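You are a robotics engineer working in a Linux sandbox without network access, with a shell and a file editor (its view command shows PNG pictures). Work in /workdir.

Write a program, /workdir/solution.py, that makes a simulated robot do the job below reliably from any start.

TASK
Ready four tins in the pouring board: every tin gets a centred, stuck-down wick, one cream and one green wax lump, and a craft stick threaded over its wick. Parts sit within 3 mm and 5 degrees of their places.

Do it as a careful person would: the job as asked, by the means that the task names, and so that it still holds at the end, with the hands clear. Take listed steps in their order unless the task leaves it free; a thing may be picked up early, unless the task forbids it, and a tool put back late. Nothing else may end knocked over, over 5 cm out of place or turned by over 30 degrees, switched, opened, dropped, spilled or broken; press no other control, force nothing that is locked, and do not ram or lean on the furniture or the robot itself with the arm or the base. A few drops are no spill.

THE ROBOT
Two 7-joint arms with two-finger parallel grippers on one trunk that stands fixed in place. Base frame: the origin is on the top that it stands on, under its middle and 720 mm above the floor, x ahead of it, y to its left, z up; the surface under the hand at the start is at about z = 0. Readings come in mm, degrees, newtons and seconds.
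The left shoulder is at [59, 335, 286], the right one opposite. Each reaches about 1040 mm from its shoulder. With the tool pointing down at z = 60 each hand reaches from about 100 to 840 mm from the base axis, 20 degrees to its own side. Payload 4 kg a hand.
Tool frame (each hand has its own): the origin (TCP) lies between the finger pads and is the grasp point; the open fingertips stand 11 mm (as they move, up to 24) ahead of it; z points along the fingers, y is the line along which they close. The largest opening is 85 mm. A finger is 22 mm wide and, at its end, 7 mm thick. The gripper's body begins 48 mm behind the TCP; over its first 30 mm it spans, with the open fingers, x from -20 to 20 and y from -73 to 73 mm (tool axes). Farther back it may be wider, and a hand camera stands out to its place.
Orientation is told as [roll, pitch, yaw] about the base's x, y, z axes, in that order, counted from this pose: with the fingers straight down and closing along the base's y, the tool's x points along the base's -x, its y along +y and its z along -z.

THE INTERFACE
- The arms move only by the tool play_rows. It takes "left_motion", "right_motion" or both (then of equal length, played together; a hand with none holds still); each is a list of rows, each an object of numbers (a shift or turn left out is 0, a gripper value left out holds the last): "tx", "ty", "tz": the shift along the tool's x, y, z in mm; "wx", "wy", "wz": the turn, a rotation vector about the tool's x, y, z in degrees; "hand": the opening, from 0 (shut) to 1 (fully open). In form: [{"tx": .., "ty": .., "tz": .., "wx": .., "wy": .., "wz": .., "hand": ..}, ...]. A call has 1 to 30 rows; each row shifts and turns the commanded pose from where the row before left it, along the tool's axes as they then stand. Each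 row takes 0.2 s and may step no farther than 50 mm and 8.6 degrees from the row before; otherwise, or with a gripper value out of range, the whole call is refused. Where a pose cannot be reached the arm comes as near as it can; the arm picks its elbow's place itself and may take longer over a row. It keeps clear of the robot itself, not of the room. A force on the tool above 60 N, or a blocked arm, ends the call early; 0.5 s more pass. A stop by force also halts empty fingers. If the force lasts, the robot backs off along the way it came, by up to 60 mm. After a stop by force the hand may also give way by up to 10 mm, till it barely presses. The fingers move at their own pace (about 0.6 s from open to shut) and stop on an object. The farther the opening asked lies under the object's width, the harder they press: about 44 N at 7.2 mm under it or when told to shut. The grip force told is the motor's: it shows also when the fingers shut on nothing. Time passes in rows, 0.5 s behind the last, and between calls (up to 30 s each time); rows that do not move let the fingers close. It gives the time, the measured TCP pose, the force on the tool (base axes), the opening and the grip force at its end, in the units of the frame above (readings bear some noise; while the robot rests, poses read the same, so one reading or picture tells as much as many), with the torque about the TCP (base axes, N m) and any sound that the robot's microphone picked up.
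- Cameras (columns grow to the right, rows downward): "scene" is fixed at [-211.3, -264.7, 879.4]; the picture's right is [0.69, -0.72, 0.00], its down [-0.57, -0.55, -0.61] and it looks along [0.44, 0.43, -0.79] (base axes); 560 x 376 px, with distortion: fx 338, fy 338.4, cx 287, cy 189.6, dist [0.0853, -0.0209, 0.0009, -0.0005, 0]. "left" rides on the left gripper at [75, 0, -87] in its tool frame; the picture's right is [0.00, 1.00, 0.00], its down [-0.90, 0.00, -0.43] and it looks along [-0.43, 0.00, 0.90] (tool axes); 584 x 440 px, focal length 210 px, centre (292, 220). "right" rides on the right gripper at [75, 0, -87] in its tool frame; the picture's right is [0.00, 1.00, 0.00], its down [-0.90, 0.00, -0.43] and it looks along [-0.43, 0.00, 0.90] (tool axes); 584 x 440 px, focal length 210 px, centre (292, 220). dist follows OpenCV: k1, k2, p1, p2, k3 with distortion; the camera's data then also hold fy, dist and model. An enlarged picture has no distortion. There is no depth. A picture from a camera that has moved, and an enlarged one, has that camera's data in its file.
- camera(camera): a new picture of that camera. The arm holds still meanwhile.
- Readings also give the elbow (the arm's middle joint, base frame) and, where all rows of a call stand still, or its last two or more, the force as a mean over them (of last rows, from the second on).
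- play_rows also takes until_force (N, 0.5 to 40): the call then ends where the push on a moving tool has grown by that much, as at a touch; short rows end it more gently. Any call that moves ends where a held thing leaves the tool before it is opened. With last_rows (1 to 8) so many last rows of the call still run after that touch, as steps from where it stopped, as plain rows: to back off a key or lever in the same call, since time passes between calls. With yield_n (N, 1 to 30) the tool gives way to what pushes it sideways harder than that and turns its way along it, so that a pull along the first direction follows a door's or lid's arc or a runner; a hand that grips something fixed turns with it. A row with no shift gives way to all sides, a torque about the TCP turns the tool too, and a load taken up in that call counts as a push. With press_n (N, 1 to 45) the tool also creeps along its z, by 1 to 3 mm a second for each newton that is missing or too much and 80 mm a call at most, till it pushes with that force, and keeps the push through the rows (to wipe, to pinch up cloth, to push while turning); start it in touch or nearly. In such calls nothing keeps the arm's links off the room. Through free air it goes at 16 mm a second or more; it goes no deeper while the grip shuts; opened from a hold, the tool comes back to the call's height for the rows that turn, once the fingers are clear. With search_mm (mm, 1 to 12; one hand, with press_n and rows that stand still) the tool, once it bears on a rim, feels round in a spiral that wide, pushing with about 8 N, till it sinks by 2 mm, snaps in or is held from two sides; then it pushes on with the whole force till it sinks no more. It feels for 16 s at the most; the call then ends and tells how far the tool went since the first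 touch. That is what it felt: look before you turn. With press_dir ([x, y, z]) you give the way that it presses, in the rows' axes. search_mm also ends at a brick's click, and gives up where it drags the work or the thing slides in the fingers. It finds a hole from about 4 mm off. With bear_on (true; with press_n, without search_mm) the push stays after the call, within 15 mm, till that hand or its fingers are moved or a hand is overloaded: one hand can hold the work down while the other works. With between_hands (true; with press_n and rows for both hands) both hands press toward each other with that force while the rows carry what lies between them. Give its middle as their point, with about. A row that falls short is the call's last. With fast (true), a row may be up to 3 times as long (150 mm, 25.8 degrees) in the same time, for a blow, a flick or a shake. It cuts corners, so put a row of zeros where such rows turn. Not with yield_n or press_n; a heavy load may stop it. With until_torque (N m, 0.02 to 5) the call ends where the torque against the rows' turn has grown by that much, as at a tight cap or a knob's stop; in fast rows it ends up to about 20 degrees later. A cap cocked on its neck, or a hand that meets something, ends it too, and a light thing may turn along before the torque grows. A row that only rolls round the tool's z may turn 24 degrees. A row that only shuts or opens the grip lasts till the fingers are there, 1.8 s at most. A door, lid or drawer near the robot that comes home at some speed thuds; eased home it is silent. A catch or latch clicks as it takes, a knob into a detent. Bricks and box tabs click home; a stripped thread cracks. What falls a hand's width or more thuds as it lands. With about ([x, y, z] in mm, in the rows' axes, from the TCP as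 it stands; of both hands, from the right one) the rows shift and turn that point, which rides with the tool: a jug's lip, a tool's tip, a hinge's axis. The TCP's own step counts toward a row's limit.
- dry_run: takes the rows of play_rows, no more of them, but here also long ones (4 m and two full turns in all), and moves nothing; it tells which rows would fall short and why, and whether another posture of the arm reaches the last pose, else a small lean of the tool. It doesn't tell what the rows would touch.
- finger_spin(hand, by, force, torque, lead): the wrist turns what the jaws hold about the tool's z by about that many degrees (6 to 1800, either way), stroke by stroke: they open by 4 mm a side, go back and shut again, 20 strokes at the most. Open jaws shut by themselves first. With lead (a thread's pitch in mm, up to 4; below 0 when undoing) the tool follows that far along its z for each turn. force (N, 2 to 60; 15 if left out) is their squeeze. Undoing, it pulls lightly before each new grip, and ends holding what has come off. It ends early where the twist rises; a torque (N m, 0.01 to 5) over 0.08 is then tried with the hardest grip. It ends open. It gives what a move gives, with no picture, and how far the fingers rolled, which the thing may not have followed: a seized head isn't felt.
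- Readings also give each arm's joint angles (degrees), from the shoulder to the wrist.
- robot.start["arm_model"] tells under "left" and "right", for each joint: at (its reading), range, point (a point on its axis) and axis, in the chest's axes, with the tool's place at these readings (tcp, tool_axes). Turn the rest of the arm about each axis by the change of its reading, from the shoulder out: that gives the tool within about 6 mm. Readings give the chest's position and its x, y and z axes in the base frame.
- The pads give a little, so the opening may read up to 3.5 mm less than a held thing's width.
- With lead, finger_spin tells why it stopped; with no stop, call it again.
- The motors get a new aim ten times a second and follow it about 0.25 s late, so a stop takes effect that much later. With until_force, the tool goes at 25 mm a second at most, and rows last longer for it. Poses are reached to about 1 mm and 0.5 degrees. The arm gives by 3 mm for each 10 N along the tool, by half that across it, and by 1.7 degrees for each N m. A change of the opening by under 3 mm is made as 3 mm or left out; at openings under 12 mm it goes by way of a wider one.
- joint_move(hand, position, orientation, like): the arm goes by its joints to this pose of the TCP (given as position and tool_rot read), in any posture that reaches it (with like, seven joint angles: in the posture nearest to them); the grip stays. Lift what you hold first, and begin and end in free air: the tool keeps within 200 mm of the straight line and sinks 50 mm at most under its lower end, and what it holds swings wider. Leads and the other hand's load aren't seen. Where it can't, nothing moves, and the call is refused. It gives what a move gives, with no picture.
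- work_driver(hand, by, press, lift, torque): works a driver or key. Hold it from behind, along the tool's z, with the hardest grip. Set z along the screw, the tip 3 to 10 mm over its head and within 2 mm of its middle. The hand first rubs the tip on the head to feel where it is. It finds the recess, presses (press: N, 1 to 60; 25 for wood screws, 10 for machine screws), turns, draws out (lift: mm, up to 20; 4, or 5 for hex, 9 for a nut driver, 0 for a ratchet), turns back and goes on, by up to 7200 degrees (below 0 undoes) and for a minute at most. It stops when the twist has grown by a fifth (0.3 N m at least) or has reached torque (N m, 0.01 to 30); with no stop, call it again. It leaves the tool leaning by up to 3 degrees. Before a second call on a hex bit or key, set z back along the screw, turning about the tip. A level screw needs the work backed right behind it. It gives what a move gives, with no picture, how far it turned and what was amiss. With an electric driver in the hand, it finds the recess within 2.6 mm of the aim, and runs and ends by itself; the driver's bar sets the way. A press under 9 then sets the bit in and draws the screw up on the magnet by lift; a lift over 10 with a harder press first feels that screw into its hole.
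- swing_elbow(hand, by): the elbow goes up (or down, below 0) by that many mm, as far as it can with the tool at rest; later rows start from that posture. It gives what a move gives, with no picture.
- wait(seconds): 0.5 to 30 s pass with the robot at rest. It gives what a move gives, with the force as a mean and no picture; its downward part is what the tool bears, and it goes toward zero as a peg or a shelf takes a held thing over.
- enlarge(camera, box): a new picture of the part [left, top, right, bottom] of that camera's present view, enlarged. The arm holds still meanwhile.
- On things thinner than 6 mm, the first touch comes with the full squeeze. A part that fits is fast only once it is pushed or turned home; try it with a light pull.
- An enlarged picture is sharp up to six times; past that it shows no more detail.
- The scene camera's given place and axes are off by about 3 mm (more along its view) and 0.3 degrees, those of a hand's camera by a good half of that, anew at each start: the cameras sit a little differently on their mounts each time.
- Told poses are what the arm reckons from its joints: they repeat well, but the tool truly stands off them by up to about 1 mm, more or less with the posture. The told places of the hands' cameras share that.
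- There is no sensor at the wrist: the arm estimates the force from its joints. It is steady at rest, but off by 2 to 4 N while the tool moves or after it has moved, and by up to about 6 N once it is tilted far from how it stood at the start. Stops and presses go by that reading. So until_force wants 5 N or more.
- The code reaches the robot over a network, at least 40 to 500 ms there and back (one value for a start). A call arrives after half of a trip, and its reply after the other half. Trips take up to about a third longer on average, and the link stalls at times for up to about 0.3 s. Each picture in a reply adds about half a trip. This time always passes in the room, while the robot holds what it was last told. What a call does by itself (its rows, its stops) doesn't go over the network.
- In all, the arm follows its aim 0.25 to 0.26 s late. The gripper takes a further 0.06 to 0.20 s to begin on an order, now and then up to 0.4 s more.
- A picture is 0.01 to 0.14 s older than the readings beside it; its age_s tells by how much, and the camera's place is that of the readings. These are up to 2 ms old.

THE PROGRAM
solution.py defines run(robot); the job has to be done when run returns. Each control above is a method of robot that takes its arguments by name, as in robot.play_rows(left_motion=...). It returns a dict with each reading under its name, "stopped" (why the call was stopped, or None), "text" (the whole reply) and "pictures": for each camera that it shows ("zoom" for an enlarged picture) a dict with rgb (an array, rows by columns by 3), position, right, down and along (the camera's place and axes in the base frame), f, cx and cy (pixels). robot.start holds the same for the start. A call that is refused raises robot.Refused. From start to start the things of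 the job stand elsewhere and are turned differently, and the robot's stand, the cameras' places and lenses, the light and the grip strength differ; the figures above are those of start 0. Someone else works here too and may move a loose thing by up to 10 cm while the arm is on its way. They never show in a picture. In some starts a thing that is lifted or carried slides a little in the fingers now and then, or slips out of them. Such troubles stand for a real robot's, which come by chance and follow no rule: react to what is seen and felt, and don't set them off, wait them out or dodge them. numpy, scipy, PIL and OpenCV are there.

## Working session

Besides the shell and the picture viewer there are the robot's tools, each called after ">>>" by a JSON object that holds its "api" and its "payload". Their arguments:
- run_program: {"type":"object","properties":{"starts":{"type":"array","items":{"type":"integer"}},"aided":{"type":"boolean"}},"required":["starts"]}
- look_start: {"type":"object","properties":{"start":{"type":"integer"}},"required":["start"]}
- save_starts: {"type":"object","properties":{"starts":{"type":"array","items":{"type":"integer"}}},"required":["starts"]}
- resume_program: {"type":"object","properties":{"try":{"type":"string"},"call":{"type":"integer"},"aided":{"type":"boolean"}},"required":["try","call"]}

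Start 0 reads:
time: 0.0
left_position: [499.4, 559.2, 240.4]
left_tool_rot: [0.0, 0.0, 0.0]
left_contact_force: [0.0, 0.0, 0.0]
left_torque: [0.0, 0.0, 0.0]
left_opening: 85.2
left_finger_force: 0.1
left_joint angles: [-7.5, 30.3, 32.8, 82.3, -16.7, 72.2, -138.1]
left_elbow: [272.0, 364.1, 647.1]
right_position: [375.9, -17.0, 305.8]
right_tool_rot: [0.0, 0.0, 0.0]
right_contact_force: [0.0, 0.0, 0.0]
right_torque: [0.0, 0.0, 0.0]
right_opening: 85.2
right_finger_force: 0.0
right_joint angles: [42.3, 19.2, -3.2, 83.3, 1.1, 77.5, 134.4]
right_elbow: [166.0, -241.2, 683.1]
chest position: [-0.1, 0.0, 285.8]
chest axes: [[1.0, 0.0, 0.0], [0.0, 1.0, 0.0], [0.0, 0.0, 1.0]]
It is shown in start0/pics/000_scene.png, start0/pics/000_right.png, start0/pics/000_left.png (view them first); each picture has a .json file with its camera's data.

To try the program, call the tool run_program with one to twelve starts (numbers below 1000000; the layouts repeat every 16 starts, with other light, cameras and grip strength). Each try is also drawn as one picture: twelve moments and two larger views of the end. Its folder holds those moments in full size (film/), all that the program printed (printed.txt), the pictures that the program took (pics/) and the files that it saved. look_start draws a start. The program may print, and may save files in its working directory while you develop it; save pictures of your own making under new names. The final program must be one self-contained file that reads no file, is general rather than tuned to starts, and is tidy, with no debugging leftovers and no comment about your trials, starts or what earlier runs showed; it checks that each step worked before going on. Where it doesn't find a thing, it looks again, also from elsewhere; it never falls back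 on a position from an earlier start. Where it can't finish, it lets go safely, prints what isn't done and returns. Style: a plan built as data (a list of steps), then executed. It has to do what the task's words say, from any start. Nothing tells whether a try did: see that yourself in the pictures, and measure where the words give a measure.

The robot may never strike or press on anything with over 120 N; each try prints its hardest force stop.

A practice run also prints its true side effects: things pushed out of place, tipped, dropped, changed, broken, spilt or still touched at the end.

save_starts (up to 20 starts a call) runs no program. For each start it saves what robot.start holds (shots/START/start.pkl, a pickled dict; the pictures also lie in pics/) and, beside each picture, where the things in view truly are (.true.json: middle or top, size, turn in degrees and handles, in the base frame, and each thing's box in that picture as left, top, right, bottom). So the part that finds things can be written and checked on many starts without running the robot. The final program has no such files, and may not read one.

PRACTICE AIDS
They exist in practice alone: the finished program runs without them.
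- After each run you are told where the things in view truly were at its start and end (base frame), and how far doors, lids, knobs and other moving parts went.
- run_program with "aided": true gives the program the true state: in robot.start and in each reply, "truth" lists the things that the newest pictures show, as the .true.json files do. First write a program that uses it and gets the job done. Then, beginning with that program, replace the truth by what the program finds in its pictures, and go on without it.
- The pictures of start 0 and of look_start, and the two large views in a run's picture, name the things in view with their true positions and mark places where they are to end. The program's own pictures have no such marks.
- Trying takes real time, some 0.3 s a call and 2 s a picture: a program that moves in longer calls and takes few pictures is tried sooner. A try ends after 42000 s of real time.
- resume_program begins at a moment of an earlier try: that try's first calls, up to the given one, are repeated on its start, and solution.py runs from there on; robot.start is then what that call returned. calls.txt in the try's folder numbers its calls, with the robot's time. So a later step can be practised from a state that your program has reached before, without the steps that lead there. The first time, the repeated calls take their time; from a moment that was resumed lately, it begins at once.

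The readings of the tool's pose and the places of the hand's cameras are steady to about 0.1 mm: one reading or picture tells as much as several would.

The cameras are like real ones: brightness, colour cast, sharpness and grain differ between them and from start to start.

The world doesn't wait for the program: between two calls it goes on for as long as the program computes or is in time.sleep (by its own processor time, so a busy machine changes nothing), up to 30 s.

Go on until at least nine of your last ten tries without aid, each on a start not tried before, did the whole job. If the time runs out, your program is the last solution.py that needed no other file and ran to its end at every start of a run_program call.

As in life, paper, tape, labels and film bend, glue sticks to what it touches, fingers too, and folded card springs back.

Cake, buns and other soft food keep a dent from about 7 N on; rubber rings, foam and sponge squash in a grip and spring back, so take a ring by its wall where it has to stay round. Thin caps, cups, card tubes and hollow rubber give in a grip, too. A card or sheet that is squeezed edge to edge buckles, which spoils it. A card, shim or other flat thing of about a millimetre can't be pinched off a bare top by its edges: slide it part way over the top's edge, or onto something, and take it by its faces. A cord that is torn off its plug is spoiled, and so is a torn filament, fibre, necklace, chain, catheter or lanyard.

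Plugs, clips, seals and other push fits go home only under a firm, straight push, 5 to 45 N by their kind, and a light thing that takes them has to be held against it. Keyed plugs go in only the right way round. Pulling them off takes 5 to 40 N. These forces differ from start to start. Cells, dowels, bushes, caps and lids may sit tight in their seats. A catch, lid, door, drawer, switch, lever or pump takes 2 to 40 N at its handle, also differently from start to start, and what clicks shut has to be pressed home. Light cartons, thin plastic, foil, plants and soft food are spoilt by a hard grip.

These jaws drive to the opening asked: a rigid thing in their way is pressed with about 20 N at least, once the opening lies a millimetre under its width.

```bash
cd /workdir; ls -laR . | head -50; cat start0/pics/*.json; nproc; free -g
```

```text
.:
total 16
drwxr-xr-x  4 agent agent 4096 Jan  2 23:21 .
drwxr-xr-x 22 root  root  4096 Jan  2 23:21 ..
drwxr-xr-x  2 agent agent 4096 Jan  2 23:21 pics
drwxr-xr-x  3 agent agent 4096 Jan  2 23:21 start0

./pics:
total 8
drwxr-xr-x 2 agent agent 4096 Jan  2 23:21 .
drwxr-xr-x 4 agent agent 4096 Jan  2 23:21 ..

./start0:
total 12
drwxr-xr-x 3 agent agent 4096 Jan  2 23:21 .
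drwxr-xr-x 4 agent agent 4096 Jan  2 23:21 ..
drwxr-xr-x 2 agent agent 4096 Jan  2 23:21 pics

./start0/pics:
total 880
drwxr-xr-x 2 agent agent   4096 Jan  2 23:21 .
drwxr-xr-x 3 agent agent   4096 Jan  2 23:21 ..
-rw-r--r-- 1 agent agent    194 Jan  1  1970 000_left.json
-rw-r--r-- 1 agent agent 285215 Jan  1  1970 000_left.png
-rw-r--r-- 1 agent agent    194 Jan  1  1970 000_right.json
-rw-r--r-- 1 agent agent 300016 Jan  1  1970 000_right.png
-rw-r--r-- 1 agent agent    276 Jan  1  1970 000_scene.json
-rw-r--r-- 1 agent agent 288242 Jan  1  1970 000_scene.png
{"position": [423.5, 559.5, 327.6], "right": [-0.0008, 1.0, -0.0008], "down": [0.9022, 0.0011, 0.4313], "along": [0.4313, -0.0004, -0.9022], "f": 209.5, "cx": 292.0, "cy": 220.0, "age_s": 0.021}{"position": [301.4, -17.2, 394.2], "right": [-0.0009, 1.0, -0.0007], "down": [0.9023, 0.0012, 0.4311], "along": [0.4311, -0.0002, -0.9023], "f": 209.5, "cx": 292.0, "cy": 220.0, "age_s": 0.044}{"position": [-211.3, -264.7, 879.4], "right": [0.6948, -0.7192, 0.0], "down": [-0.5676, -0.5483, -0.6141], "along": [0.4417, 0.4267, -0.7892], "f": 338.0, "cx": 287.0, "cy": 189.6, "fy": 338.4, "dist": [0.0853, -0.0209, 0.0009, -0.0005, 0], "model": "radial", "age_s": 0.075}2
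               total        used        free      shared  buff/cache   available
Mem:               3           0           3           0           0           3
Swap:              0           0           0
```

View /workdir/start0/pics/000_scene.png

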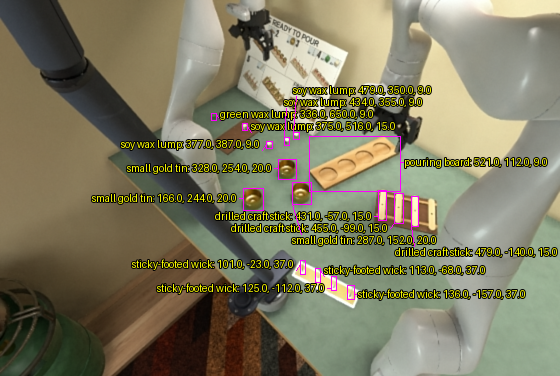

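View /workdir/start0/pics/000_right.png

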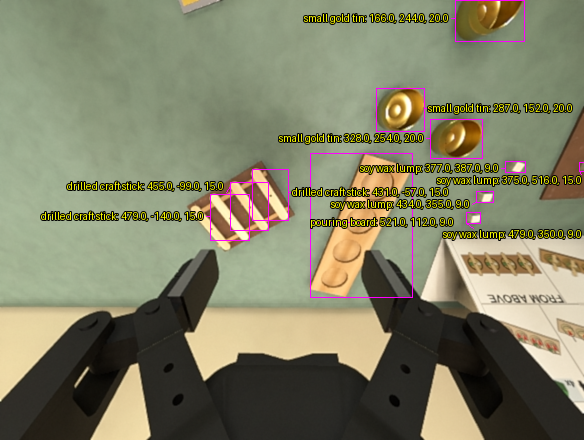

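View /workdir/start0/pics/000_left.png

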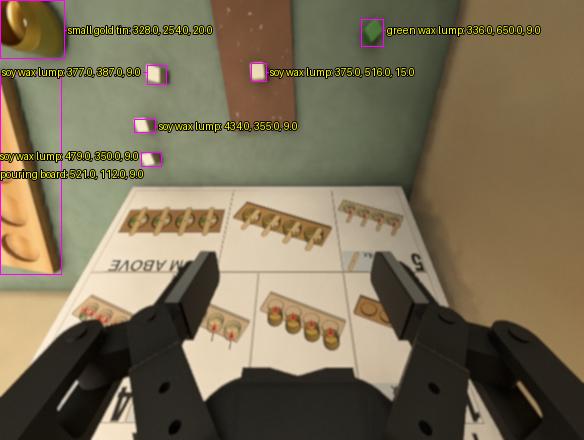

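>>> {"api": "save_starts", "payload": {"starts": [0,1,2,3,4,5,6,7,8,9,10,11,12,13,14,15]}}

```text
shots/0: start.pkl, pics/000_scene.true.json, pics/000_right.true.json, pics/000_left.true.json
shots/1: start.pkl, pics/000_scene.true.json, pics/000_right.true.json, pics/000_left.true.json
shots/2: start.pkl, pics/000_scene.true.json, pics/000_right.true.json, pics/000_left.true.json
shots/3: start.pkl, pics/000_scene.true.json, pics/000_right.true.json, pics/000_left.true.json
shots/4: start.pkl, pics/000_scene.true.json, pics/000_right.true.json, pics/000_left.true.json
shots/5: start.pkl, pics/000_scene.true.json, pics/000_right.true.json, pics/000_left.true.json
shots/6: start.pkl, pics/000_scene.true.json, pics/000_right.true.json, pics/000_left.true.json
shots/7: start.pkl, pics/000_scene.true.json, pics/000_right.true.json, pics/000_left.true.json
shots/8: start.pkl, pics/000_scene.true.json, pics/000_right.true.json, pics/000_left.true.json
shots/9: start.pkl, pics/000_scene.true.json, pics/000_right.true.json, pics/000_left.true.json
shots/10: start.pkl, pics/000_scene.true.json, pics/000_right.true.json, pics/000_left.true.json
shots/11: start.pkl, pics/000_scene.true.json, pics/000_right.true.json, pics/000_left.true.json
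shots/12: start.pkl, pics/000_scene.true.json, pics/000_right.true.json, pics/000_left.true.json
shots/13: start.pkl, pics/000_scene.true.json, pics/000_right.true.json, pics/000_left.true.json
shots/14: start.pkl, pics/000_scene.true.json, pics/000_right.true.json, pics/000_left.true.json
shots/15: start.pkl, pics/000_scene.true.json, pics/000_right.true.json, pics/000_left.true.json
```

```bash
cd /workdir; ls -la shots/0 shots/0/pics; cat shots/0/pics/000_scene.true.json; echo; python3 -c "
import pickle
d=pickle.load(open('shots/0/start.pkl','rb'))
for k,v in d.items():
    if k=='pictures':
        for c,p in v.items(): print(c,{a:(b if a!='rgb' else b.shape) for a,b in p.items()})
    else: print(k,':',v)
"; python3 -c "import cv2,scipy,numpy,sys;print(cv2.__version__,scipy.__version__,numpy.__version__,sys.version)"; pip list 2>/dev/null
```

```text
shots/0:
total 2140
drwxr-xr-x  3 agent agent    4096 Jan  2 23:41 .
drwxr-xr-x 18 agent agent    4096 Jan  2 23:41 ..
drwxr-xr-x  2 agent agent    4096 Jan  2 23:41 pics
-rw-r--r--  1 agent agent 2178157 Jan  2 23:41 start.pkl

shots/0/pics:
total 872
drwxr-xr-x 2 agent agent   4096 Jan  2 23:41 .
drwxr-xr-x 3 agent agent   4096 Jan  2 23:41 ..
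-rw-r--r-- 1 agent agent    194 Jan  1  1970 000_left.json
-rw-r--r-- 1 agent agent 285835 Jan  1  1970 000_left.png
-rw-r--r-- 1 agent agent   2474 Jan  1  1970 000_left.true.json
-rw-r--r-- 1 agent agent    194 Jan  1  1970 000_right.json
-rw-r--r-- 1 agent agent 295947 Jan  1  1970 000_right.png
-rw-r--r-- 1 agent agent   2602 Jan  1  1970 000_right.true.json
-rw-r--r-- 1 agent agent    276 Jan  1  1970 000_scene.json
-rw-r--r-- 1 agent agent 272746 Jan  1  1970 000_scene.png
-rw-r--r-- 1 agent agent   2751 Jan  1  1970 000_scene.true.json
{"time_s": 0.0, "things": [{"name": "pouring board", "centre": [521.0, 112.0, 9.0], "size": [320.0, 90.0, 17.0], "yaw": -15.0, "tilt": 0, "foot_top_z": [0.0, 17.0], "box": [309, 136, 400, 191]}, {"name": "sticky-footed wick", "centre": [101.0, -23.0, 37.0], "size": [15.0, 15.0, 67.0], "yaw": 15.0, "tilt": 0, "foot_top_z": [4.0, 71.0], "box": [300, 260, 305, 274]}, {"name": "soy wax lump", "centre": [375.0, 516.0, 15.0], "size": [16.0, 16.0, 17.0], "yaw": -88.0, "tilt": 0, "foot_top_z": [6.0, 23.0], "box": [242, 123, 247, 130]}, {"name": "green wax lump", "centre": [336.0, 650.0, 9.0], "size": [16.0, 16.0, 17.0], "yaw": 132.0, "tilt": 0, "foot_top_z": [0.0, 17.0], "box": [211, 113, 216, 120]}, {"name": "drilled craft stick", "centre": [431.0, -57.0, 15.0], "size": [18.0, 114.0, 2.0], "yaw": -60.0, "tilt": 0, "foot_top_z": [14.0, 16.0], "box": [378, 190, 386, 220]}, {"name": "small gold tin", "centre": [166.0, 244.0, 20.0], "size": [59.0, 59.0, 40.0], "yaw": 22.0, "tilt": 0, "foot_top_z": [0.0, 40.0], "box": [243, 188, 263, 210]}, {"name": "sticky-footed wick", "centre": [113.0, -68.0, 37.0], "size": [15.0, 15.0, 67.0], "yaw": 15.0, "tilt": 0, "foot_top_z": [4.0, 71.0], "box": [315, 268, 320, 282]}, {"name": "soy wax lump", "centre":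 [434.0, 355.0, 9.0], "size": [16.0, 16.0, 17.0], "yaw": -87.0, "tilt": 0, "foot_top_z": [0.0, 17.0], "box": [284, 137, 289, 145]}, {"name": "drilled craft stick", "centre": [455.0, -99.0, 15.0], "size": [18.0, 114.0, 2.0], "yaw": -60.0, "tilt": 0, "foot_top_z": [14.0, 16.0], "box": [394, 193, 403, 223]}, {"name": "small gold tin", "centre": [287.0, 152.0, 20.0], "size": [59.0, 59.0, 40.0], "yaw": -23.0, "tilt": 0, "foot_top_z": [0.0, 40.0], "box": [292, 182, 311, 204]}, {"name": "sticky-footed wick", "centre": [125.0, -112.0, 37.0], "size": [15.0, 15.0, 67.0], "yaw": 15.0, "tilt": 0, "foot_top_z": [4.0, 71.0], "box": [331, 276, 336, 290]}, {"name": "soy wax lump", "centre": [479.0, 350.0, 9.0], "size": [16.0, 16.0, 17.0], "yaw": -80.0, "tilt": 0, "foot_top_z": [0.0, 17.0], "box": [293, 132, 299, 139]}, {"name": "drilled craft stick", "centre": [479.0, -140.0, 15.0], "size": [18.0, 114.0, 2.0], "yaw": -60.0, "tilt": 0, "foot_top_z": [14.0, 16.0], "box": [411, 196, 418, 226]}, {"name": "small gold tin", "centre": [328.0, 254.0, 20.0], "size": [59.0, 59.0, 40.0], "yaw": -51.0, "tilt": 0, "foot_top_z": [0.0, 40.0], "box": [278, 159, 296, 179]}, {"name": "sticky-footed wick", "centre": [136.0, -157.0, 37.0], "size": [15.0, 15.0, 67.0], "yaw": 15.0, "tilt": 0, "foot_top_z": [4.0, 71.0], "box": [347, 285, 354, 299]}, {"name": "soy wax lump", "centre": [377.0, 387.0, 9.0], "size": [16.0, 16.0, 17.0], "yaw": -105.0, "tilt": 0, "foot_top_z": [0.0, 17.0], "box": [266, 141, 272, 148]}]}
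stopped : None
text : time: 0.0
left_position: [499.4, 559.2, 240.4]
left_tool_rot: [0.0, 0.0, 0.0]
left_contact_force: [0.0, 0.0, 0.0]
left_torque: [0.0, 0.0, 0.0]
left_opening: 85.2
left_finger_force: 0.1
left_joint angles: [-7.5, 30.3, 32.8, 82.3, -16.7, 72.2, -138.1]
left_elbow: [272.0, 364.1, 647.1]
right_position: [375.9, -17.0, 305.8]
right_tool_rot: [0.0, 0.0, 0.0]
right_contact_force: [0.0, 0.0, 0.0]
right_torque: [0.0, 0.0, 0.0]
right_opening: 85.2
right_finger_force: 0.0
right_joint angles: [42.3, 19.2, -3.2, 83.3, 1.1, 77.5, 134.4]
right_elbow: [166.0, -241.2, 683.1]
chest position: [-0.1, 0.0, 285.8]
chest axes: [[1.0, 0.0, 0.0], [0.0, 1.0, 0.0], [0.0, 0.0, 1.0]]
time : 0.0
left_position : [499.4, 559.2, 240.4]
left_tool_rot : [0.0, 0.0, 0.0]
left_contact_force : [0.0, 0.0, 0.0]
left_torque : [0.0, 0.0, 0.0]
left_opening : 85.2
left_finger_force : 0.1
left_joint angles : [-7.5, 30.3, 32.8, 82.3, -16.7, 72.2, -138.1]
left_elbow : [272.0, 364.1, 647.1]
right_position : [375.9, -17.0, 305.8]
right_tool_rot : [0.0, 0.0, 0.0]
right_contact_force : [0.0, 0.0, 0.0]
right_torque : [0.0, 0.0, 0.0]
right_opening : 85.2
right_finger_force : 0.0
right_joint angles : [42.3, 19.2, -3.2, 83.3, 1.1, 77.5, 134.4]
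right_elbow : [166.0, -241.2, 683.1]
chest position : [-0.1, 0.0, 285.8]
chest axes : [[1.0, 0.0, 0.0], [0.0, 1.0, 0.0], [0.0, 0.0, 1.0]]
scene {'position': array([-211.3, -264.7,  879.4]), 'right': array([ 0.6948, -0.7192,  0.    ]), 'down': array([-0.5676, -0.5483, -0.6141]), 'along': array([ 0.4417,  0.4267, -0.7892]), 'f': 338.0, 'cx': 287.0, 'cy': 189.6, 'fy': 338.4, 'dist': array([ 0.0853, -0.0209,  0.0009, -0.0005,  0.    ]), 'model': 'radial', 'age_s': 0.075, 'rgb': (376, 560, 3)}
right {'position': array([301.4, -17.2, 394.2]), 'right': array([-9.e-04,  1.e+00, -7.e-04]), 'down': array([0.9023, 0.0012, 0.4311]), 'along': array([ 4.311e-01, -2.000e-04, -9.023e-01]), 'f': 209.5, 'cx': 292.0, 'cy': 220.0, 'age_s': 0.044, 'rgb': (440, 584, 3)}
left {'position': array([423.5, 559.5, 327.6]), 'right': array([-8.e-04,  1.e+00, -8.e-04]), 'down': array([0.9022, 0.0011, 0.4313]), 'along': array([ 4.313e-01, -4.000e-04, -9.022e-01]), 'f': 209.5, 'cx': 292.0, 'cy': 220.0, 'age_s': 0.021, 'rgb': (440, 584, 3)}
arm_model : {'left': {'at': [-7.51, 30.27, 32.85, 82.34, -16.69, 72.24, -138.13], 'range': [[-175.0, 175.0], [-126.0, 126.0], [-175.0, 175.0], [2.0, 145.0], [-175.0, 175.0], [-117.0, 117.0], [-175.0, 175.0]], 'point': [[60.0, 330.0, -128.3], [59.3, 335.3, 0.0], [163.6, 355.5, 181.7], [272.4, 364.5, 361.7], [423.9, 492.0, 296.5], [499.2, 559.2, 264.2], [499.3, 559.2, 96.7]], 'axis': [[0.0, 0.0, -1.0], [-0.1307, 0.9914, 0.0], [0.4998, 0.0659, 0.8637], [-0.5742, 0.7717, 0.2734], [0.7093, 0.6357, -0.3046], [-0.6675, 0.7446, -0.0001], [0.0004, 0.0002, -1.0]], 'slides': [False, False, False, False, False, False, False], 'tcp': [499.4, 559.2, -45.3], 'tool_axes': [[-1.0, 0.0, -0.0004], [0.0, 1.0, 0.0002], [0.0004, 0.0002, -1.0]]}, 'right': {'at': [42.33, 19.22, -3.19, 83.28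, 1.07, 77.51, 134.41], 'range': [[-175.0, 175.0], [-126.0, 126.0], [-175.0, 175.0], [2.0, 145.0], [-175.0, 175.0], [-117.0, 117.0], [-175.0, 175.0]], 'point': [[60.0, -330.0, -128.3], [63.6, -334.0, 0.0], [119.1, -292.0, 198.7], [165.8, -240.9, 397.5], [303.7, -91.1, 352.6], [375.9, -17.1, 329.7], [375.8, -16.9, 162.2]], 'axis': [[0.0, 0.0, 1.0], [-0.6734, 0.7392, 0.0], [-0.2434, -0.2217, -0.9443], [-0.7113, 0.7027, 0.0183], [-0.6834, -0.6974, 0.216], [-0.7142, 0.6999, 0.0002], [-0.0001, -0.0004, 1.0]], 'slides': [False, False, False, False, False, False, False], 'tcp': [375.9, -16.9, 20.2], 'tool_axes': [[-1.0, 0.0002, -0.0001], [0.0002, 1.0, 0.0004], [0.0001, 0.0004, -1.0]]}}
4.12.0 1.16.1 2.3.5 3.13.15 (main, Aug  5 2026, 12:25:43) [GCC 15.3.0]
```

```bash
cd /workdir; python3 -c "
from PIL import Image
for k in range(2):
  W=Image.new('RGB',(560*3,376*3))
  for i in range(8):
    W.paste(Image.open(f'shots/{i+8*k}/pics/000_scene.png'),(560*(i%3),376*(i//3)))
  W.save(f'pics/scenes{k}.png')
"
```

```text
(no output)
```

View /workdir/pics/scenes0.png

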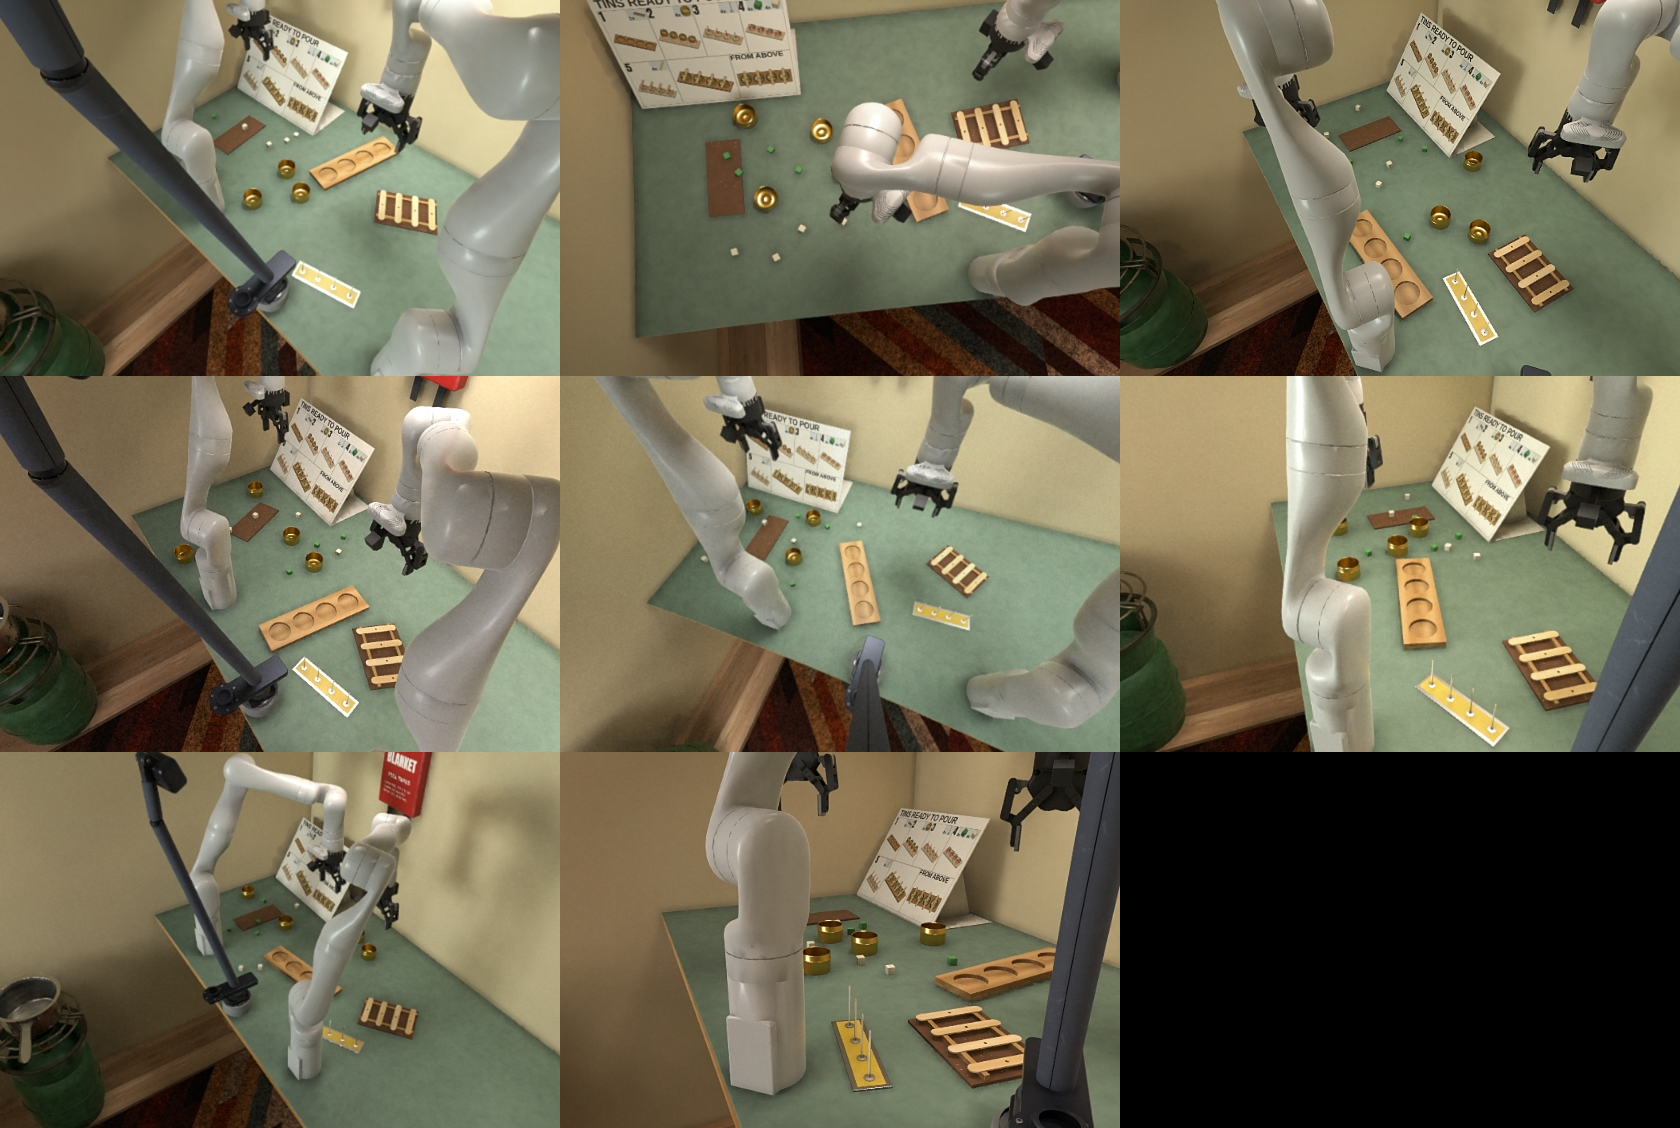

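View /workdir/pics/scenes1.png

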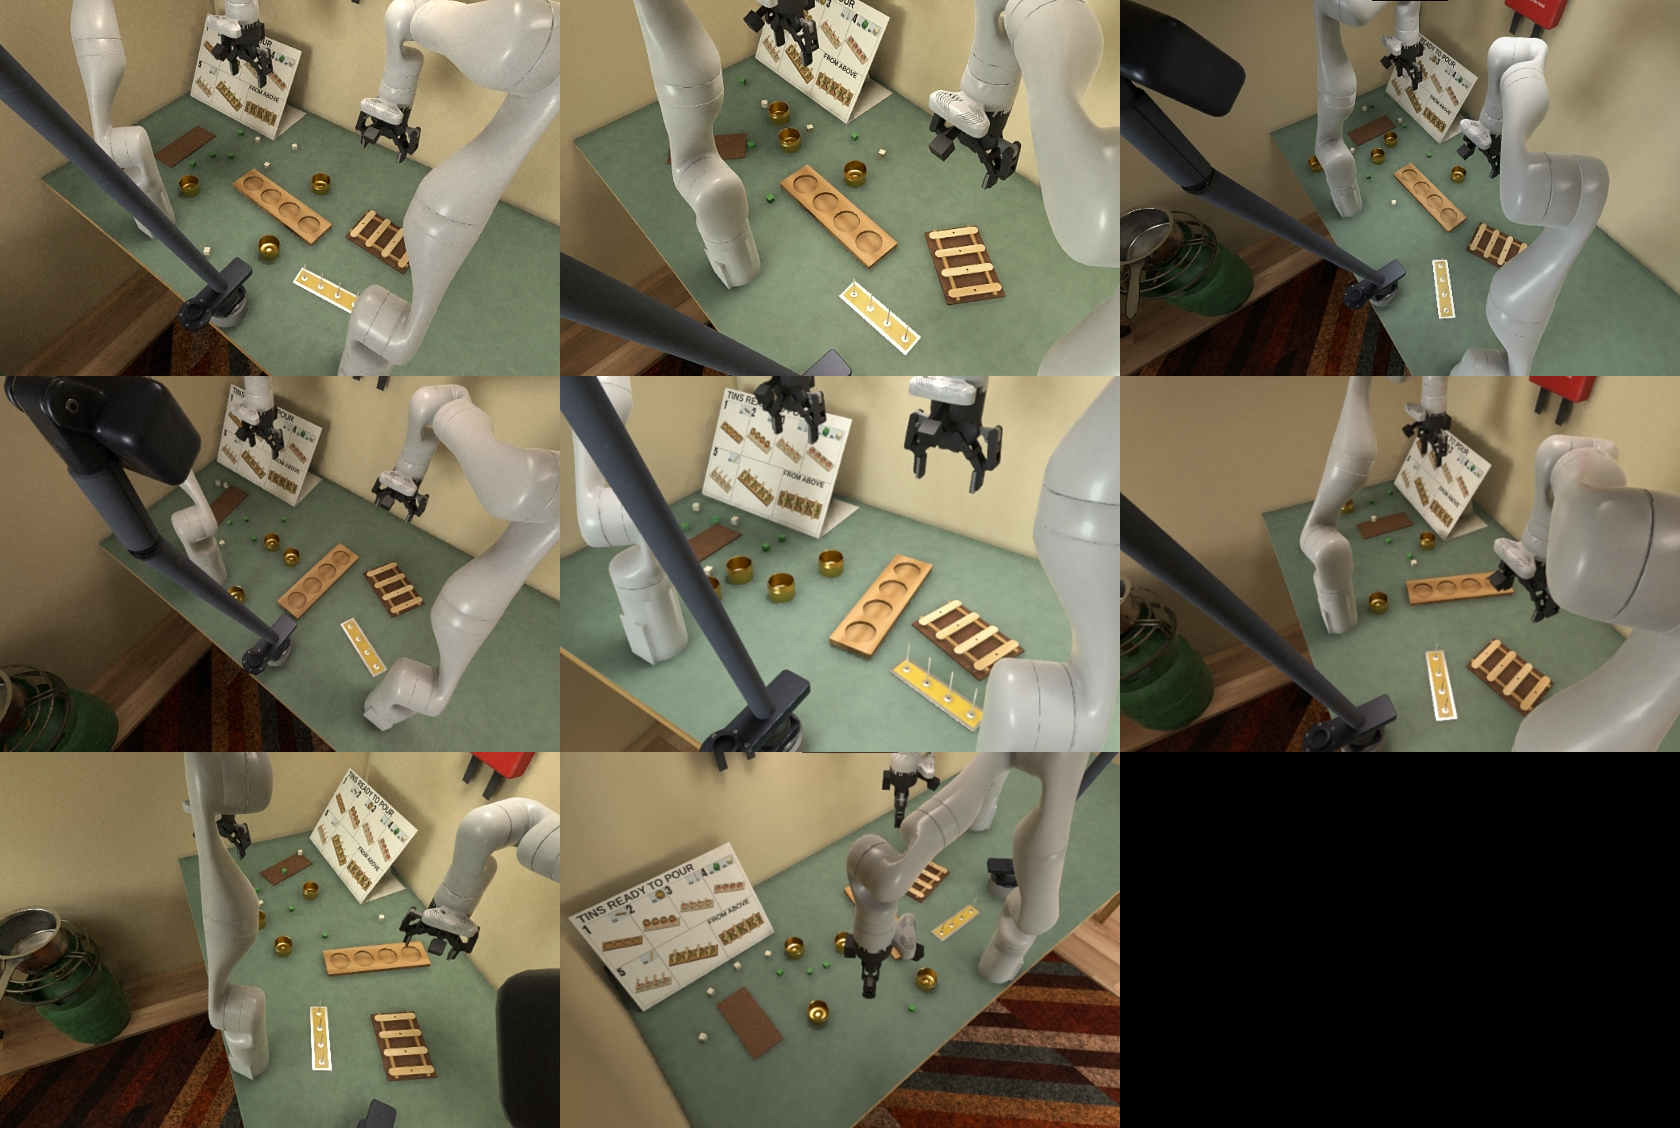

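```bash
cd /workdir; cat > truth_table.py <<'E'
import json,pickle,glob,numpy as np
for s in range(16):
    d=pickle.load(open(f'shots/{s}/start.pkl','rb'))
    T={}
    for f in glob.glob(f'shots/{s}/pics/*.true.json'):
        for t in json.load(open(f))['things']:
            T[(t['name'],tuple(t.get('centre',t.get('top',[]))))]=t
    print('==',s,'L',d['left_position'],d['left_tool_rot'],d['left_joint angles'],'R',d['right_position'],d['right_tool_rot'],d['right_joint angles'],'cam',d['pictures']['scene']['position'],d['pictures']['scene']['f'],d['pictures']['left']['f'],d['pictures']['right']['f'], d['chest position'], d['arm_model']['left']['point'][0], d['arm_model']['right']['point'][0])
    by={}
    for (n,c),t in sorted(T.items()): by.setdefault(n,[]).append((*map(int,c),int(t['yaw'])))
    for n,v in by.items(): print('   ',n,v)
E
python3 truth_table.py
cat > solution.py <<'E'
import numpy as np
from PIL import Image
def run(robot):
    boxes=[[40,0,250,120],[40,0,110,50],[80,0,150,50],[130,0,200,50],[175,0,245,50],[55,50,125,105],[110,50,180,105],[170,45,240,100]]
    for b in boxes:
        r=robot.enlarge(camera='scene',box=b)
        print(r['text'], {k:(v if k!='rgb' else v.shape) for k,v in r['pictures']['zoom'].items()})
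    print(r.keys())
    r=robot.camera(camera='left'); print(r['text'], r.keys())
    r=robot.play_rows(left_motion=[{'tz':-5}]); print(r['text'], r.keys(), r['pictures'].keys())
E
```

```text
== 0 L [499.4, 559.2, 240.4] [0.0, 0.0, 0.0] [-7.5, 30.3, 32.8, 82.3, -16.7, 72.2, -138.1] R [375.9, -17.0, 305.8] [0.0, 0.0, 0.0] [42.3, 19.2, -3.2, 83.3, 1.1, 77.5, 134.4] cam [-211.3 -264.7  879.4] 338.0 209.5 209.5 [-0.1, 0.0, 285.8] [60.0, 330.0, -128.3] [60.0, -330.0, -128.3]
    drilled craft stick [(431, -57, 15, -60), (455, -99, 15, -60), (479, -140, 15, -60)]
    green wax lump [(336, 650, 9, 132)]
    pouring board [(521, 112, 9, -15)]
    small gold tin [(166, 244, 20, 22), (287, 152, 20, -23), (328, 254, 20, -51)]
    soy wax lump [(375, 516, 15, -88), (377, 387, 9, -105), (434, 355, 9, -87), (479, 350, 9, -80)]
    sticky-footed wick [(101, -23, 37, 15), (113, -68, 37, 15), (125, -112, 37, 15), (136, -157, 37, 15)]
== 1 L [406.7, 421.3, 340.6] [-0.1, 0.0, 0.0] [22.5, 7.2, 43.3, 94.3, -5.1, 80.5, -158.6] R [376.8, 1.3, 248.4] [0.1, -0.1, -0.1] [46.3, 23.1, 0.4, 88.4, -0.2, 68.4, 134.0] cam [ 325.2  557.4 1197.7] 463.0 209.5 209.5 [-0.0, 0.2, 285.8] [60.0, 330.0, -128.3] [60.0, -330.0, -128.3]
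    drilled craft stick [(263, -5, 15, -129), (294, 32, 15, -129), (324, 70, 15, -129)]
    green wax lump [(600, 423, 9, -163), (713, 527, 15, 174), (766, 514, 15, -26)]
    pouring board [(393, 220, 9, -30)]
    small gold tin [(504, 354, 20, -48), (612, 534, 20, -9), (616, 307, 20, -87), (798, 403, 20, -14)]
    soy wax lump [(423, 455, 9, -88), (493, 536, 9, -170), (587, 687, 9, -123)]
    sticky-footed wick [(118, 179, 37, -72), (205, 208, 37, -72)]
== 2 L [413.8, 628.1, 282.9] [0.0, 0.0, 0.0] [-38.7, 22.2, 2.5, 83.0, -1.0, 74.8, -138.8] R [375.8, 19.5, 339.8] [0.0, 0.0, 0.0] [50.0, 22.0, 3.5, 72.9, -1.3, 85.2, 133.4] cam [-185.3  190.7  902.7] 377.2 209.5 209.5 [-0.0, -0.0, 285.7] [60.0, 330.0, -128.3] [60.0, -330.0, -128.3]
    drilled craft stick [(321, -16, 15, -136), (355, 17, 15, -136), (390, 50, 15, -136)]
    green wax lump [(355, 330, 9, -104), (584, 581, 9, -132), (702, 358, 9, 99)]
    pouring board [(272, 374, 9, 48)]
    small gold tin [(412, 140, 20, -169), (433, 253, 20, -30), (584, 748, 20, -122)]
    soy wax lump [(516, 461, 9, 77), (606, 453, 9, 139), (684, 698, 9, 23)]
    sticky-footed wick [(188, 122, 37, -51), (224, 151, 37, -51), (260, 180, 37, -51)]
== 3 L [432.2, 615.9, 294.9] [0.0, 0.0, 0.0] [-27.7, 22.8, 15.2, 80.5, -6.0, 77.5, -137.0] R [376.2, 3.9, 293.5] [0.1, -0.1, 0.1] [46.1, 21.4, -0.4, 82.3, 0.1, 76.2, 133.6] cam [-139.9 -339.1  918.5] 366.9 209.5 209.5 [0.0, -0.1, 285.9] [60.0, 330.0, -128.3] [60.0, -330.0, -128.3]
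    drilled craft stick [(332, -107, 15, -115), (352, -63, 15, -115), (372, -20, 15, -115)]
    green wax lump [(286, 296, 9, -4), (434, 345, 9, -66)]
    pouring board [(254, 109, 9, 174)]
    small gold tin [(30, 541, 20, -79), (371, 277, 20, -82), (376, 419, 20, -18), (400, 712, 20, -26)]
    soy wax lump [(211, 571, 15, -31), (466, 509, 9, 116), (474, 277, 9, -70)]
    sticky-footed wick [(139, 0, 37, 14), (151, -45, 37, 14), (162, -89, 37, 14)]
== 4 L [404.0, 474.8, 331.3] [0.0, 0.0, 0.0] [9.6, 9.6, 39.3, 93.3, -6.2, 79.3, -149.6] R [376.2, 7.3, 313.8] [0.0, 0.0, 0.1] [47.3, 21.3, 1.0, 78.7, -0.4, 80.0, 133.8] cam [-99.1  23.  807.8] 245.4 209.5 209.5 [-0.1, 0.0, 285.8] [60.0, 330.0, -128.3] [60.0, -330.0, -128.3]
    drilled craft stick [(422, -228, 15, -119), (445, -186, 15, -119), (469, -144, 15, -119)]
    green wax lump [(303, 642, 9, -104), (450, 311, 9, 58), (458, 446, 9, -68)]
    pouring board [(268, 118, 9, 30)]
    small gold tin [(271, 369, 20, 113), (427, 622, 20, -131), (461, 376, 20, 91)]
    soy wax lump [(154, 672, 9, -15), (376, 551, 15, -92), (501, 192, 9, 107)]
    sticky-footed wick [(240, -114, 37, 5), (244, -159, 37, 5), (247, -205, 37, 5)]
== 5 L [410.5, 526.2, 309.9] [0.0, 0.0, 0.1] [-4.0, 14.1, 32.8, 91.5, -7.8, 76.7, -142.2] R [371.8, 58.7, 290.0] [0.1, -0.1, 0.0] [51.7, 26.8, 1.0, 74.6, -0.4, 78.5, 129.3] cam [-300.1   30.5  674.6] 440.2 209.5 209.5 [-0.0, -0.0, 285.8] [60.0, 330.0, -128.3] [60.0, -330.0, -128.3]
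    drilled craft stick [(367, 43, 15, -138), (403, 75, 15, -138), (439, 107, 15, -138)]
    green wax lump [(575, 598, 9, -115), (681, 444, 9, 75), (803, 564, 15, -123)]
    pouring board [(456, 387, 9, 31)]
    small gold tin [(471, 594, 20, -48), (627, 533, 20, -112), (748, 525, 20, -33)]
    soy wax lump [(691, 321, 9, -59), (798, 645, 15, -51), (941, 661, 9, 117)]
    sticky-footed wick [(208, 164, 37, -17), (221, 208, 37, -17), (235, 251, 37, -17)]
== 6 L [448.7, 101.1, 284.8] [0.0, 0.0, 0.0] [9.2, 23.9, -31.7, 84.2, 12.7, 75.5, 138.1] R [421.1, -184.9, 323.6] [0.0, 0.0, 0.1] [-17.6, 18.0, -53.1, 89.6, 14.5, 79.7, 143.3] cam [ -480.5 -1074.4  1270.5] 496.7 209.5 209.5 [-0.1, -0.1, 285.9] [60.0, 330.0, -128.3] [60.0, -330.0, -128.3]
    drilled craft stick [(357, -262, 15, -53), (386, -301, 15, -53), (415, -339, 15, -53)]
    green wax lump [(168, 382, 9, 41), (249, 298, 9, -172), (286, 356, 15, 175)]
    pouring board [(270, 11, 9, -79)]
    small gold tin [(351, 556, 20, -33), (375, 284, 20, 117), (543, -42, 20, -69), (571, 60, 20, 164)]
    soy wax lump [(160, 120, 9, 53), (441, -7, 9, -113), (488, 370, 9, 19)]
    sticky-footed wick [(193, -271, 37, 29), (215, -312, 37, 29)]
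== 7 L [427.8, 458.5, 305.9] [0.0, 0.0, 0.0] [27.7, 17.5, 62.9, 94.8, -15.9, 77.4, -142.4] R [375.5, 22.5, 267.9] [0.0, 0.0, 0.0] [47.4, 24.2, -0.9, 82.8, 0.4, 73.0, 131.7] cam [-436.7   39.9  368.4] 496.7 209.5 209.5 [-0.1, -0.0, 285.9] [60.0, 330.0, -128.3] [60.0, -330.0, -128.3]
    drilled craft stick [(206, 74, 15, -140), (243, 105, 15, -140), (280, 136, 15, -140)]
    green wax lump [(529, 172, 9, -151), (643, 433, 9, -175), (699, 423, 9, -132)]
    pouring board [(514, 52, 9, -37)]
    small gold tin [(400, 418, 20, 170), (535, 363, 20, -139), (657, 239, 20, -72)]
    soy wax lump [(464, 347, 9, 37), (510, 479, 9, -49), (687, 488, 9, 38)]
    sticky-footed wick [(125, 226, 37, -59), (164, 250, 37, -59), (204, 274, 37, -59)]
== 8 L [386.1, 249.9, 342.2] [0.1, -0.1, -0.1] [-47.9, 32.4, -99.0, 94.9, 32.1, 90.6, 127.8] R [442.9, -122.3, 258.8] [-0.1, 0.0, -0.1] [3.1, 24.2, -36.9, 90.3, 15.2, 70.7, 137.3] cam [-237.1 -370.9  889.9] 386.9 209.5 209.5 [-0.0, 0.0, 285.7] [60.0, 330.0, -128.3] [60.0, -330.0, -128.3]
    drilled craft stick [(404, -228, 15, -92), (406, -180, 15, -92), (407, -132, 15, -92)]
    green wax lump [(276, 426, 9, 99), (346, 405, 9, 172), (485, 411, 9, -91)]
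    pouring board [(319, 97, 9, -95)]
    small gold tin [(155, 587, 20, -3), (199, 351, 20, -171), (452, 45, 20, -40)]
    soy wax lump [(76, 148, 9, -147), (420, 234, 9, -162), (547, 218, 9, -37)]
    sticky-footed wick [(174, -101, 37, 8), (180, -147, 37, 8), (187, -192, 37, 8)]
== 9 L [378.8, 499.7, 322.0] [0.0, 0.0, 0.0] [1.4, 7.7, 34.4, 96.6, -4.5, 77.1, -146.2] R [373.6, 37.1, 346.6] [-0.1, 0.1, 0.1] [52.4, 23.7, 5.1, 69.1, -2.1, 87.4, 132.4] cam [-106.6 -216.1  922. ] 468.0 209.5 209.5 [0.2, -0.1, 285.7] [60.0, 330.0, -128.3] [60.0, -330.0, -128.3]
    drilled craft stick [(420, -13, 15, -123), (446, 27, 15, -123), (471, 68, 15, -123)]
    green wax lump [(220, 433, 9, 83), (289, 614, 8, 172), (517, 452, 9, 2)]
    pouring board [(310, 293, 9, -90)]
    small gold tin [(118, 435, 20, 139), (371, 549, 20, -100), (413, 652, 20, 142)]
    soy wax lump [(273, 855, 9, 6), (413, 724, 9, -136), (446, 558, 9, -26)]
    sticky-footed wick [(203, 112, 37, 5), (207, 66, 37, 5), (210, 20, 37, 5)]
== 10 L [428.9, 492.9, 293.7] [0.0, 0.0, 0.0] [3.0, 15.2, 35.2, 93.7, -9.0, 74.0, -146.3] R [372.7, 48.7, 328.3] [0.1, 0.0, 0.1] [51.3, 24.9, 1.6, 70.4, -0.7, 84.6, 130.3] cam [ -87.4 -269.3  989.7] 305.7 209.5 209.5 [-0.0, -0.1, 285.6] [60.0, 330.0, -128.3] [60.0, -330.0, -128.3]
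    drilled craft stick [(366, -36, 15, -65), (387, -80, 15, -65), (408, -123, 15, -65)]
    green wax lump [(184, 404, 9, 80), (402, 745, 9, 91), (446, 356, 9, 85)]
    pouring board [(325, 199, 9, -86)]
    small gold tin [(40, 563, 20, -142), (355, 509, 20, 20), (475, 205, 20, 57)]
    soy wax lump [(197, 558, 9, 129), (201, 246, 9, -34), (457, 592, 9, -111)]
    sticky-footed wick [(151, -122, 37, -31), (174, -82, 37, -31), (198, -42, 37, -31)]
== 11 L [398.2, 370.3, 299.0] [0.0, -0.1, 0.0] [112.8, -45.4, 70.9, 103.7, 42.5, 93.4, 134.1] R [455.6, -63.9, 273.5] [0.0, 0.0, 0.0] [18.6, 26.6, -24.1, 80.7, 10.9, 75.0, 136.8] cam [-219.1 -227.5  993.2] 331.0 209.5 209.5 [-0.0, 0.0, 285.8] [60.0, 330.0, -128.3] [60.0, -330.0, -128.3]
    drilled craft stick [(396, -193, 15, -117), (418, -150, 15, -117), (440, -108, 15, -117)]
    green wax lump [(261, 448, 9, -167), (265, 326, 9, 25), (403, 298, 9, -173)]
    pouring board [(278, 37, 9, -5)]
    small gold tin [(49, 208, 20, -166), (281, 163, 20, -16), (287, 257, 20, 129)]
    soy wax lump [(176, 402, 9, 82), (382, 629, 9, -127)]
    sticky-footed wick [(147, -262, 37, -24), (166, -220, 37, -24), (185, -178, 37, -24), (204, -136, 37, -24)]
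== 12 L [454.5, 297.9, 302.2] [0.0, -0.1, 0.0] [-45.3, 38.4, -88.1, 91.3, 38.4, 87.8, 135.9] R [367.2, -82.7, 343.7] [0.0, -0.1, 0.0] [26.9, 12.1, -15.0, 86.5, 3.2, 81.8, 138.0] cam [-318.1 -354.8  701.6] 496.7 209.5 209.5 [0.0, -0.1, 285.7] [60.0, 330.0, -128.3] [60.0, -330.0, -128.3]
    drilled craft stick [(394, -174, 15, -110), (410, -129, 15, -110), (426, -83, 15, -110)]
    green wax lump [(409, 376, 9, -6), (428, 569, 11, 177), (463, 371, 9, -69)]
    pouring board [(400, 31, 9, -175)]
    small gold tin [(202, 357, 20, -98), (296, 352, 20, 143), (301, 234, 20, -128), (432, 196, 20, 159)]
    soy wax lump [(264, 421, 9, -77), (459, 528, 9, -168)]
    sticky-footed wick [(244, -185, 37, -11), (253, -140, 37, -11), (262, -95, 37, -11)]
== 13 L [484.1, 593.9, 286.1] [-0.1, 0.0, 0.0] [-13.0, 28.8, 31.9, 75.5, -15.0, 79.9, -135.6] R [376.6, 9.5, 273.3] [0.0, 0.0, -0.1] [46.5, 22.8, -0.5, 84.0, 0.2, 73.2, 132.9] cam [ -46.8 -300.4  845.8] 352.9 209.5 209.5 [-0.2, -0.0, 285.8] [60.0, 330.0, -128.3] [60.0, -330.0, -128.3]
    drilled craft stick [(367, 49, 15, -72), (381, 3, 15, -72), (396, -43, 15, -72)]
    green wax lump [(322, 579, 9, 88), (353, 475, 9, -51), (454, 854, 9, 22)]
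    pouring board [(427, 279, 9, -18)]
    small gold tin [(175, 326, 20, -52), (252, 826, 20, 4), (439, 506, 20, -20)]
    soy wax lump [(321, 713, 15, -128), (351, 438, 9, -13)]
    sticky-footed wick [(196, -27, 37, -20), (212, 16, 37, -20), (228, 59, 37, -20), (244, 102, 37, -20)]
== 14 L [428.2, 584.2, 328.2] [0.0, 0.0, 0.0] [-17.1, 19.5, 25.8, 80.2, -8.4, 82.2, -137.3] R [375.8, 24.5, 286.4] [0.0, 0.0, 0.0] [48.3, 23.7, 0.2, 80.1, -0.1, 76.2, 131.9] cam [-187.6  109.1  927.4] 349.0 209.5 209.5 [-0.0, -0.0, 286.0] [60.0, 330.0, -128.3] [60.0, -330.0, -128.3]
    drilled craft stick [(248, -26, 15, -149), (289, -2, 15, -149), (331, 23, 15, -149)]
    green wax lump [(581, 460, 9, 43), (613, 614, 9, -64), (742, 565, 15, 173)]
    pouring board [(503, 129, 9, -57)]
    small gold tin [(412, 409, 20, 137), (474, 539, 20, 120), (683, 431, 20, -147)]
    soy wax lump [(440, 609, 9, 99), (679, 161, 9, -81), (871, 556, 15, -76)]
    sticky-footed wick [(171, 180, 37, -65), (213, 200, 37, -65), (254, 219, 37, -65)]
== 15 L [421.0, 551.9, 288.2] [0.0, 0.0, 0.0] [-9.8, 17.9, 29.9, 90.6, -9.2, 74.0, -139.0] R [376.2, 10.1, 283.4] [0.0, 0.0, 0.0] [46.5, 22.5, -0.6, 82.6, 0.2, 75.0, 132.9] cam [ 424.8  981.  1022. ] 399.9 209.5 209.5 [0.2, 0.0, 286.0] [60.0, 330.0, -128.3] [60.0, -330.0, -128.3]
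    drilled craft stick [(258, -35, 15, -124), (285, 5, 15, -124), (312, 45, 15, -124)]
    green wax lump [(300, 483, 9, 70), (553, 368, 9, 48), (684, 405, 9, 154)]
    pouring board [(403, 174, 9, -55)]
    small gold tin [(261, 395, 20, -25), (506, 292, 20, -78), (653, 324, 20, -163)]
    soy wax lump [(731, 347, 9, 171), (843, 617, 9, -99), (863, 486, 9, 67)]
    sticky-footed wick [(144, 147, 37, -45), (176, 180, 37, -45), (209, 212, 37, -45)]
```

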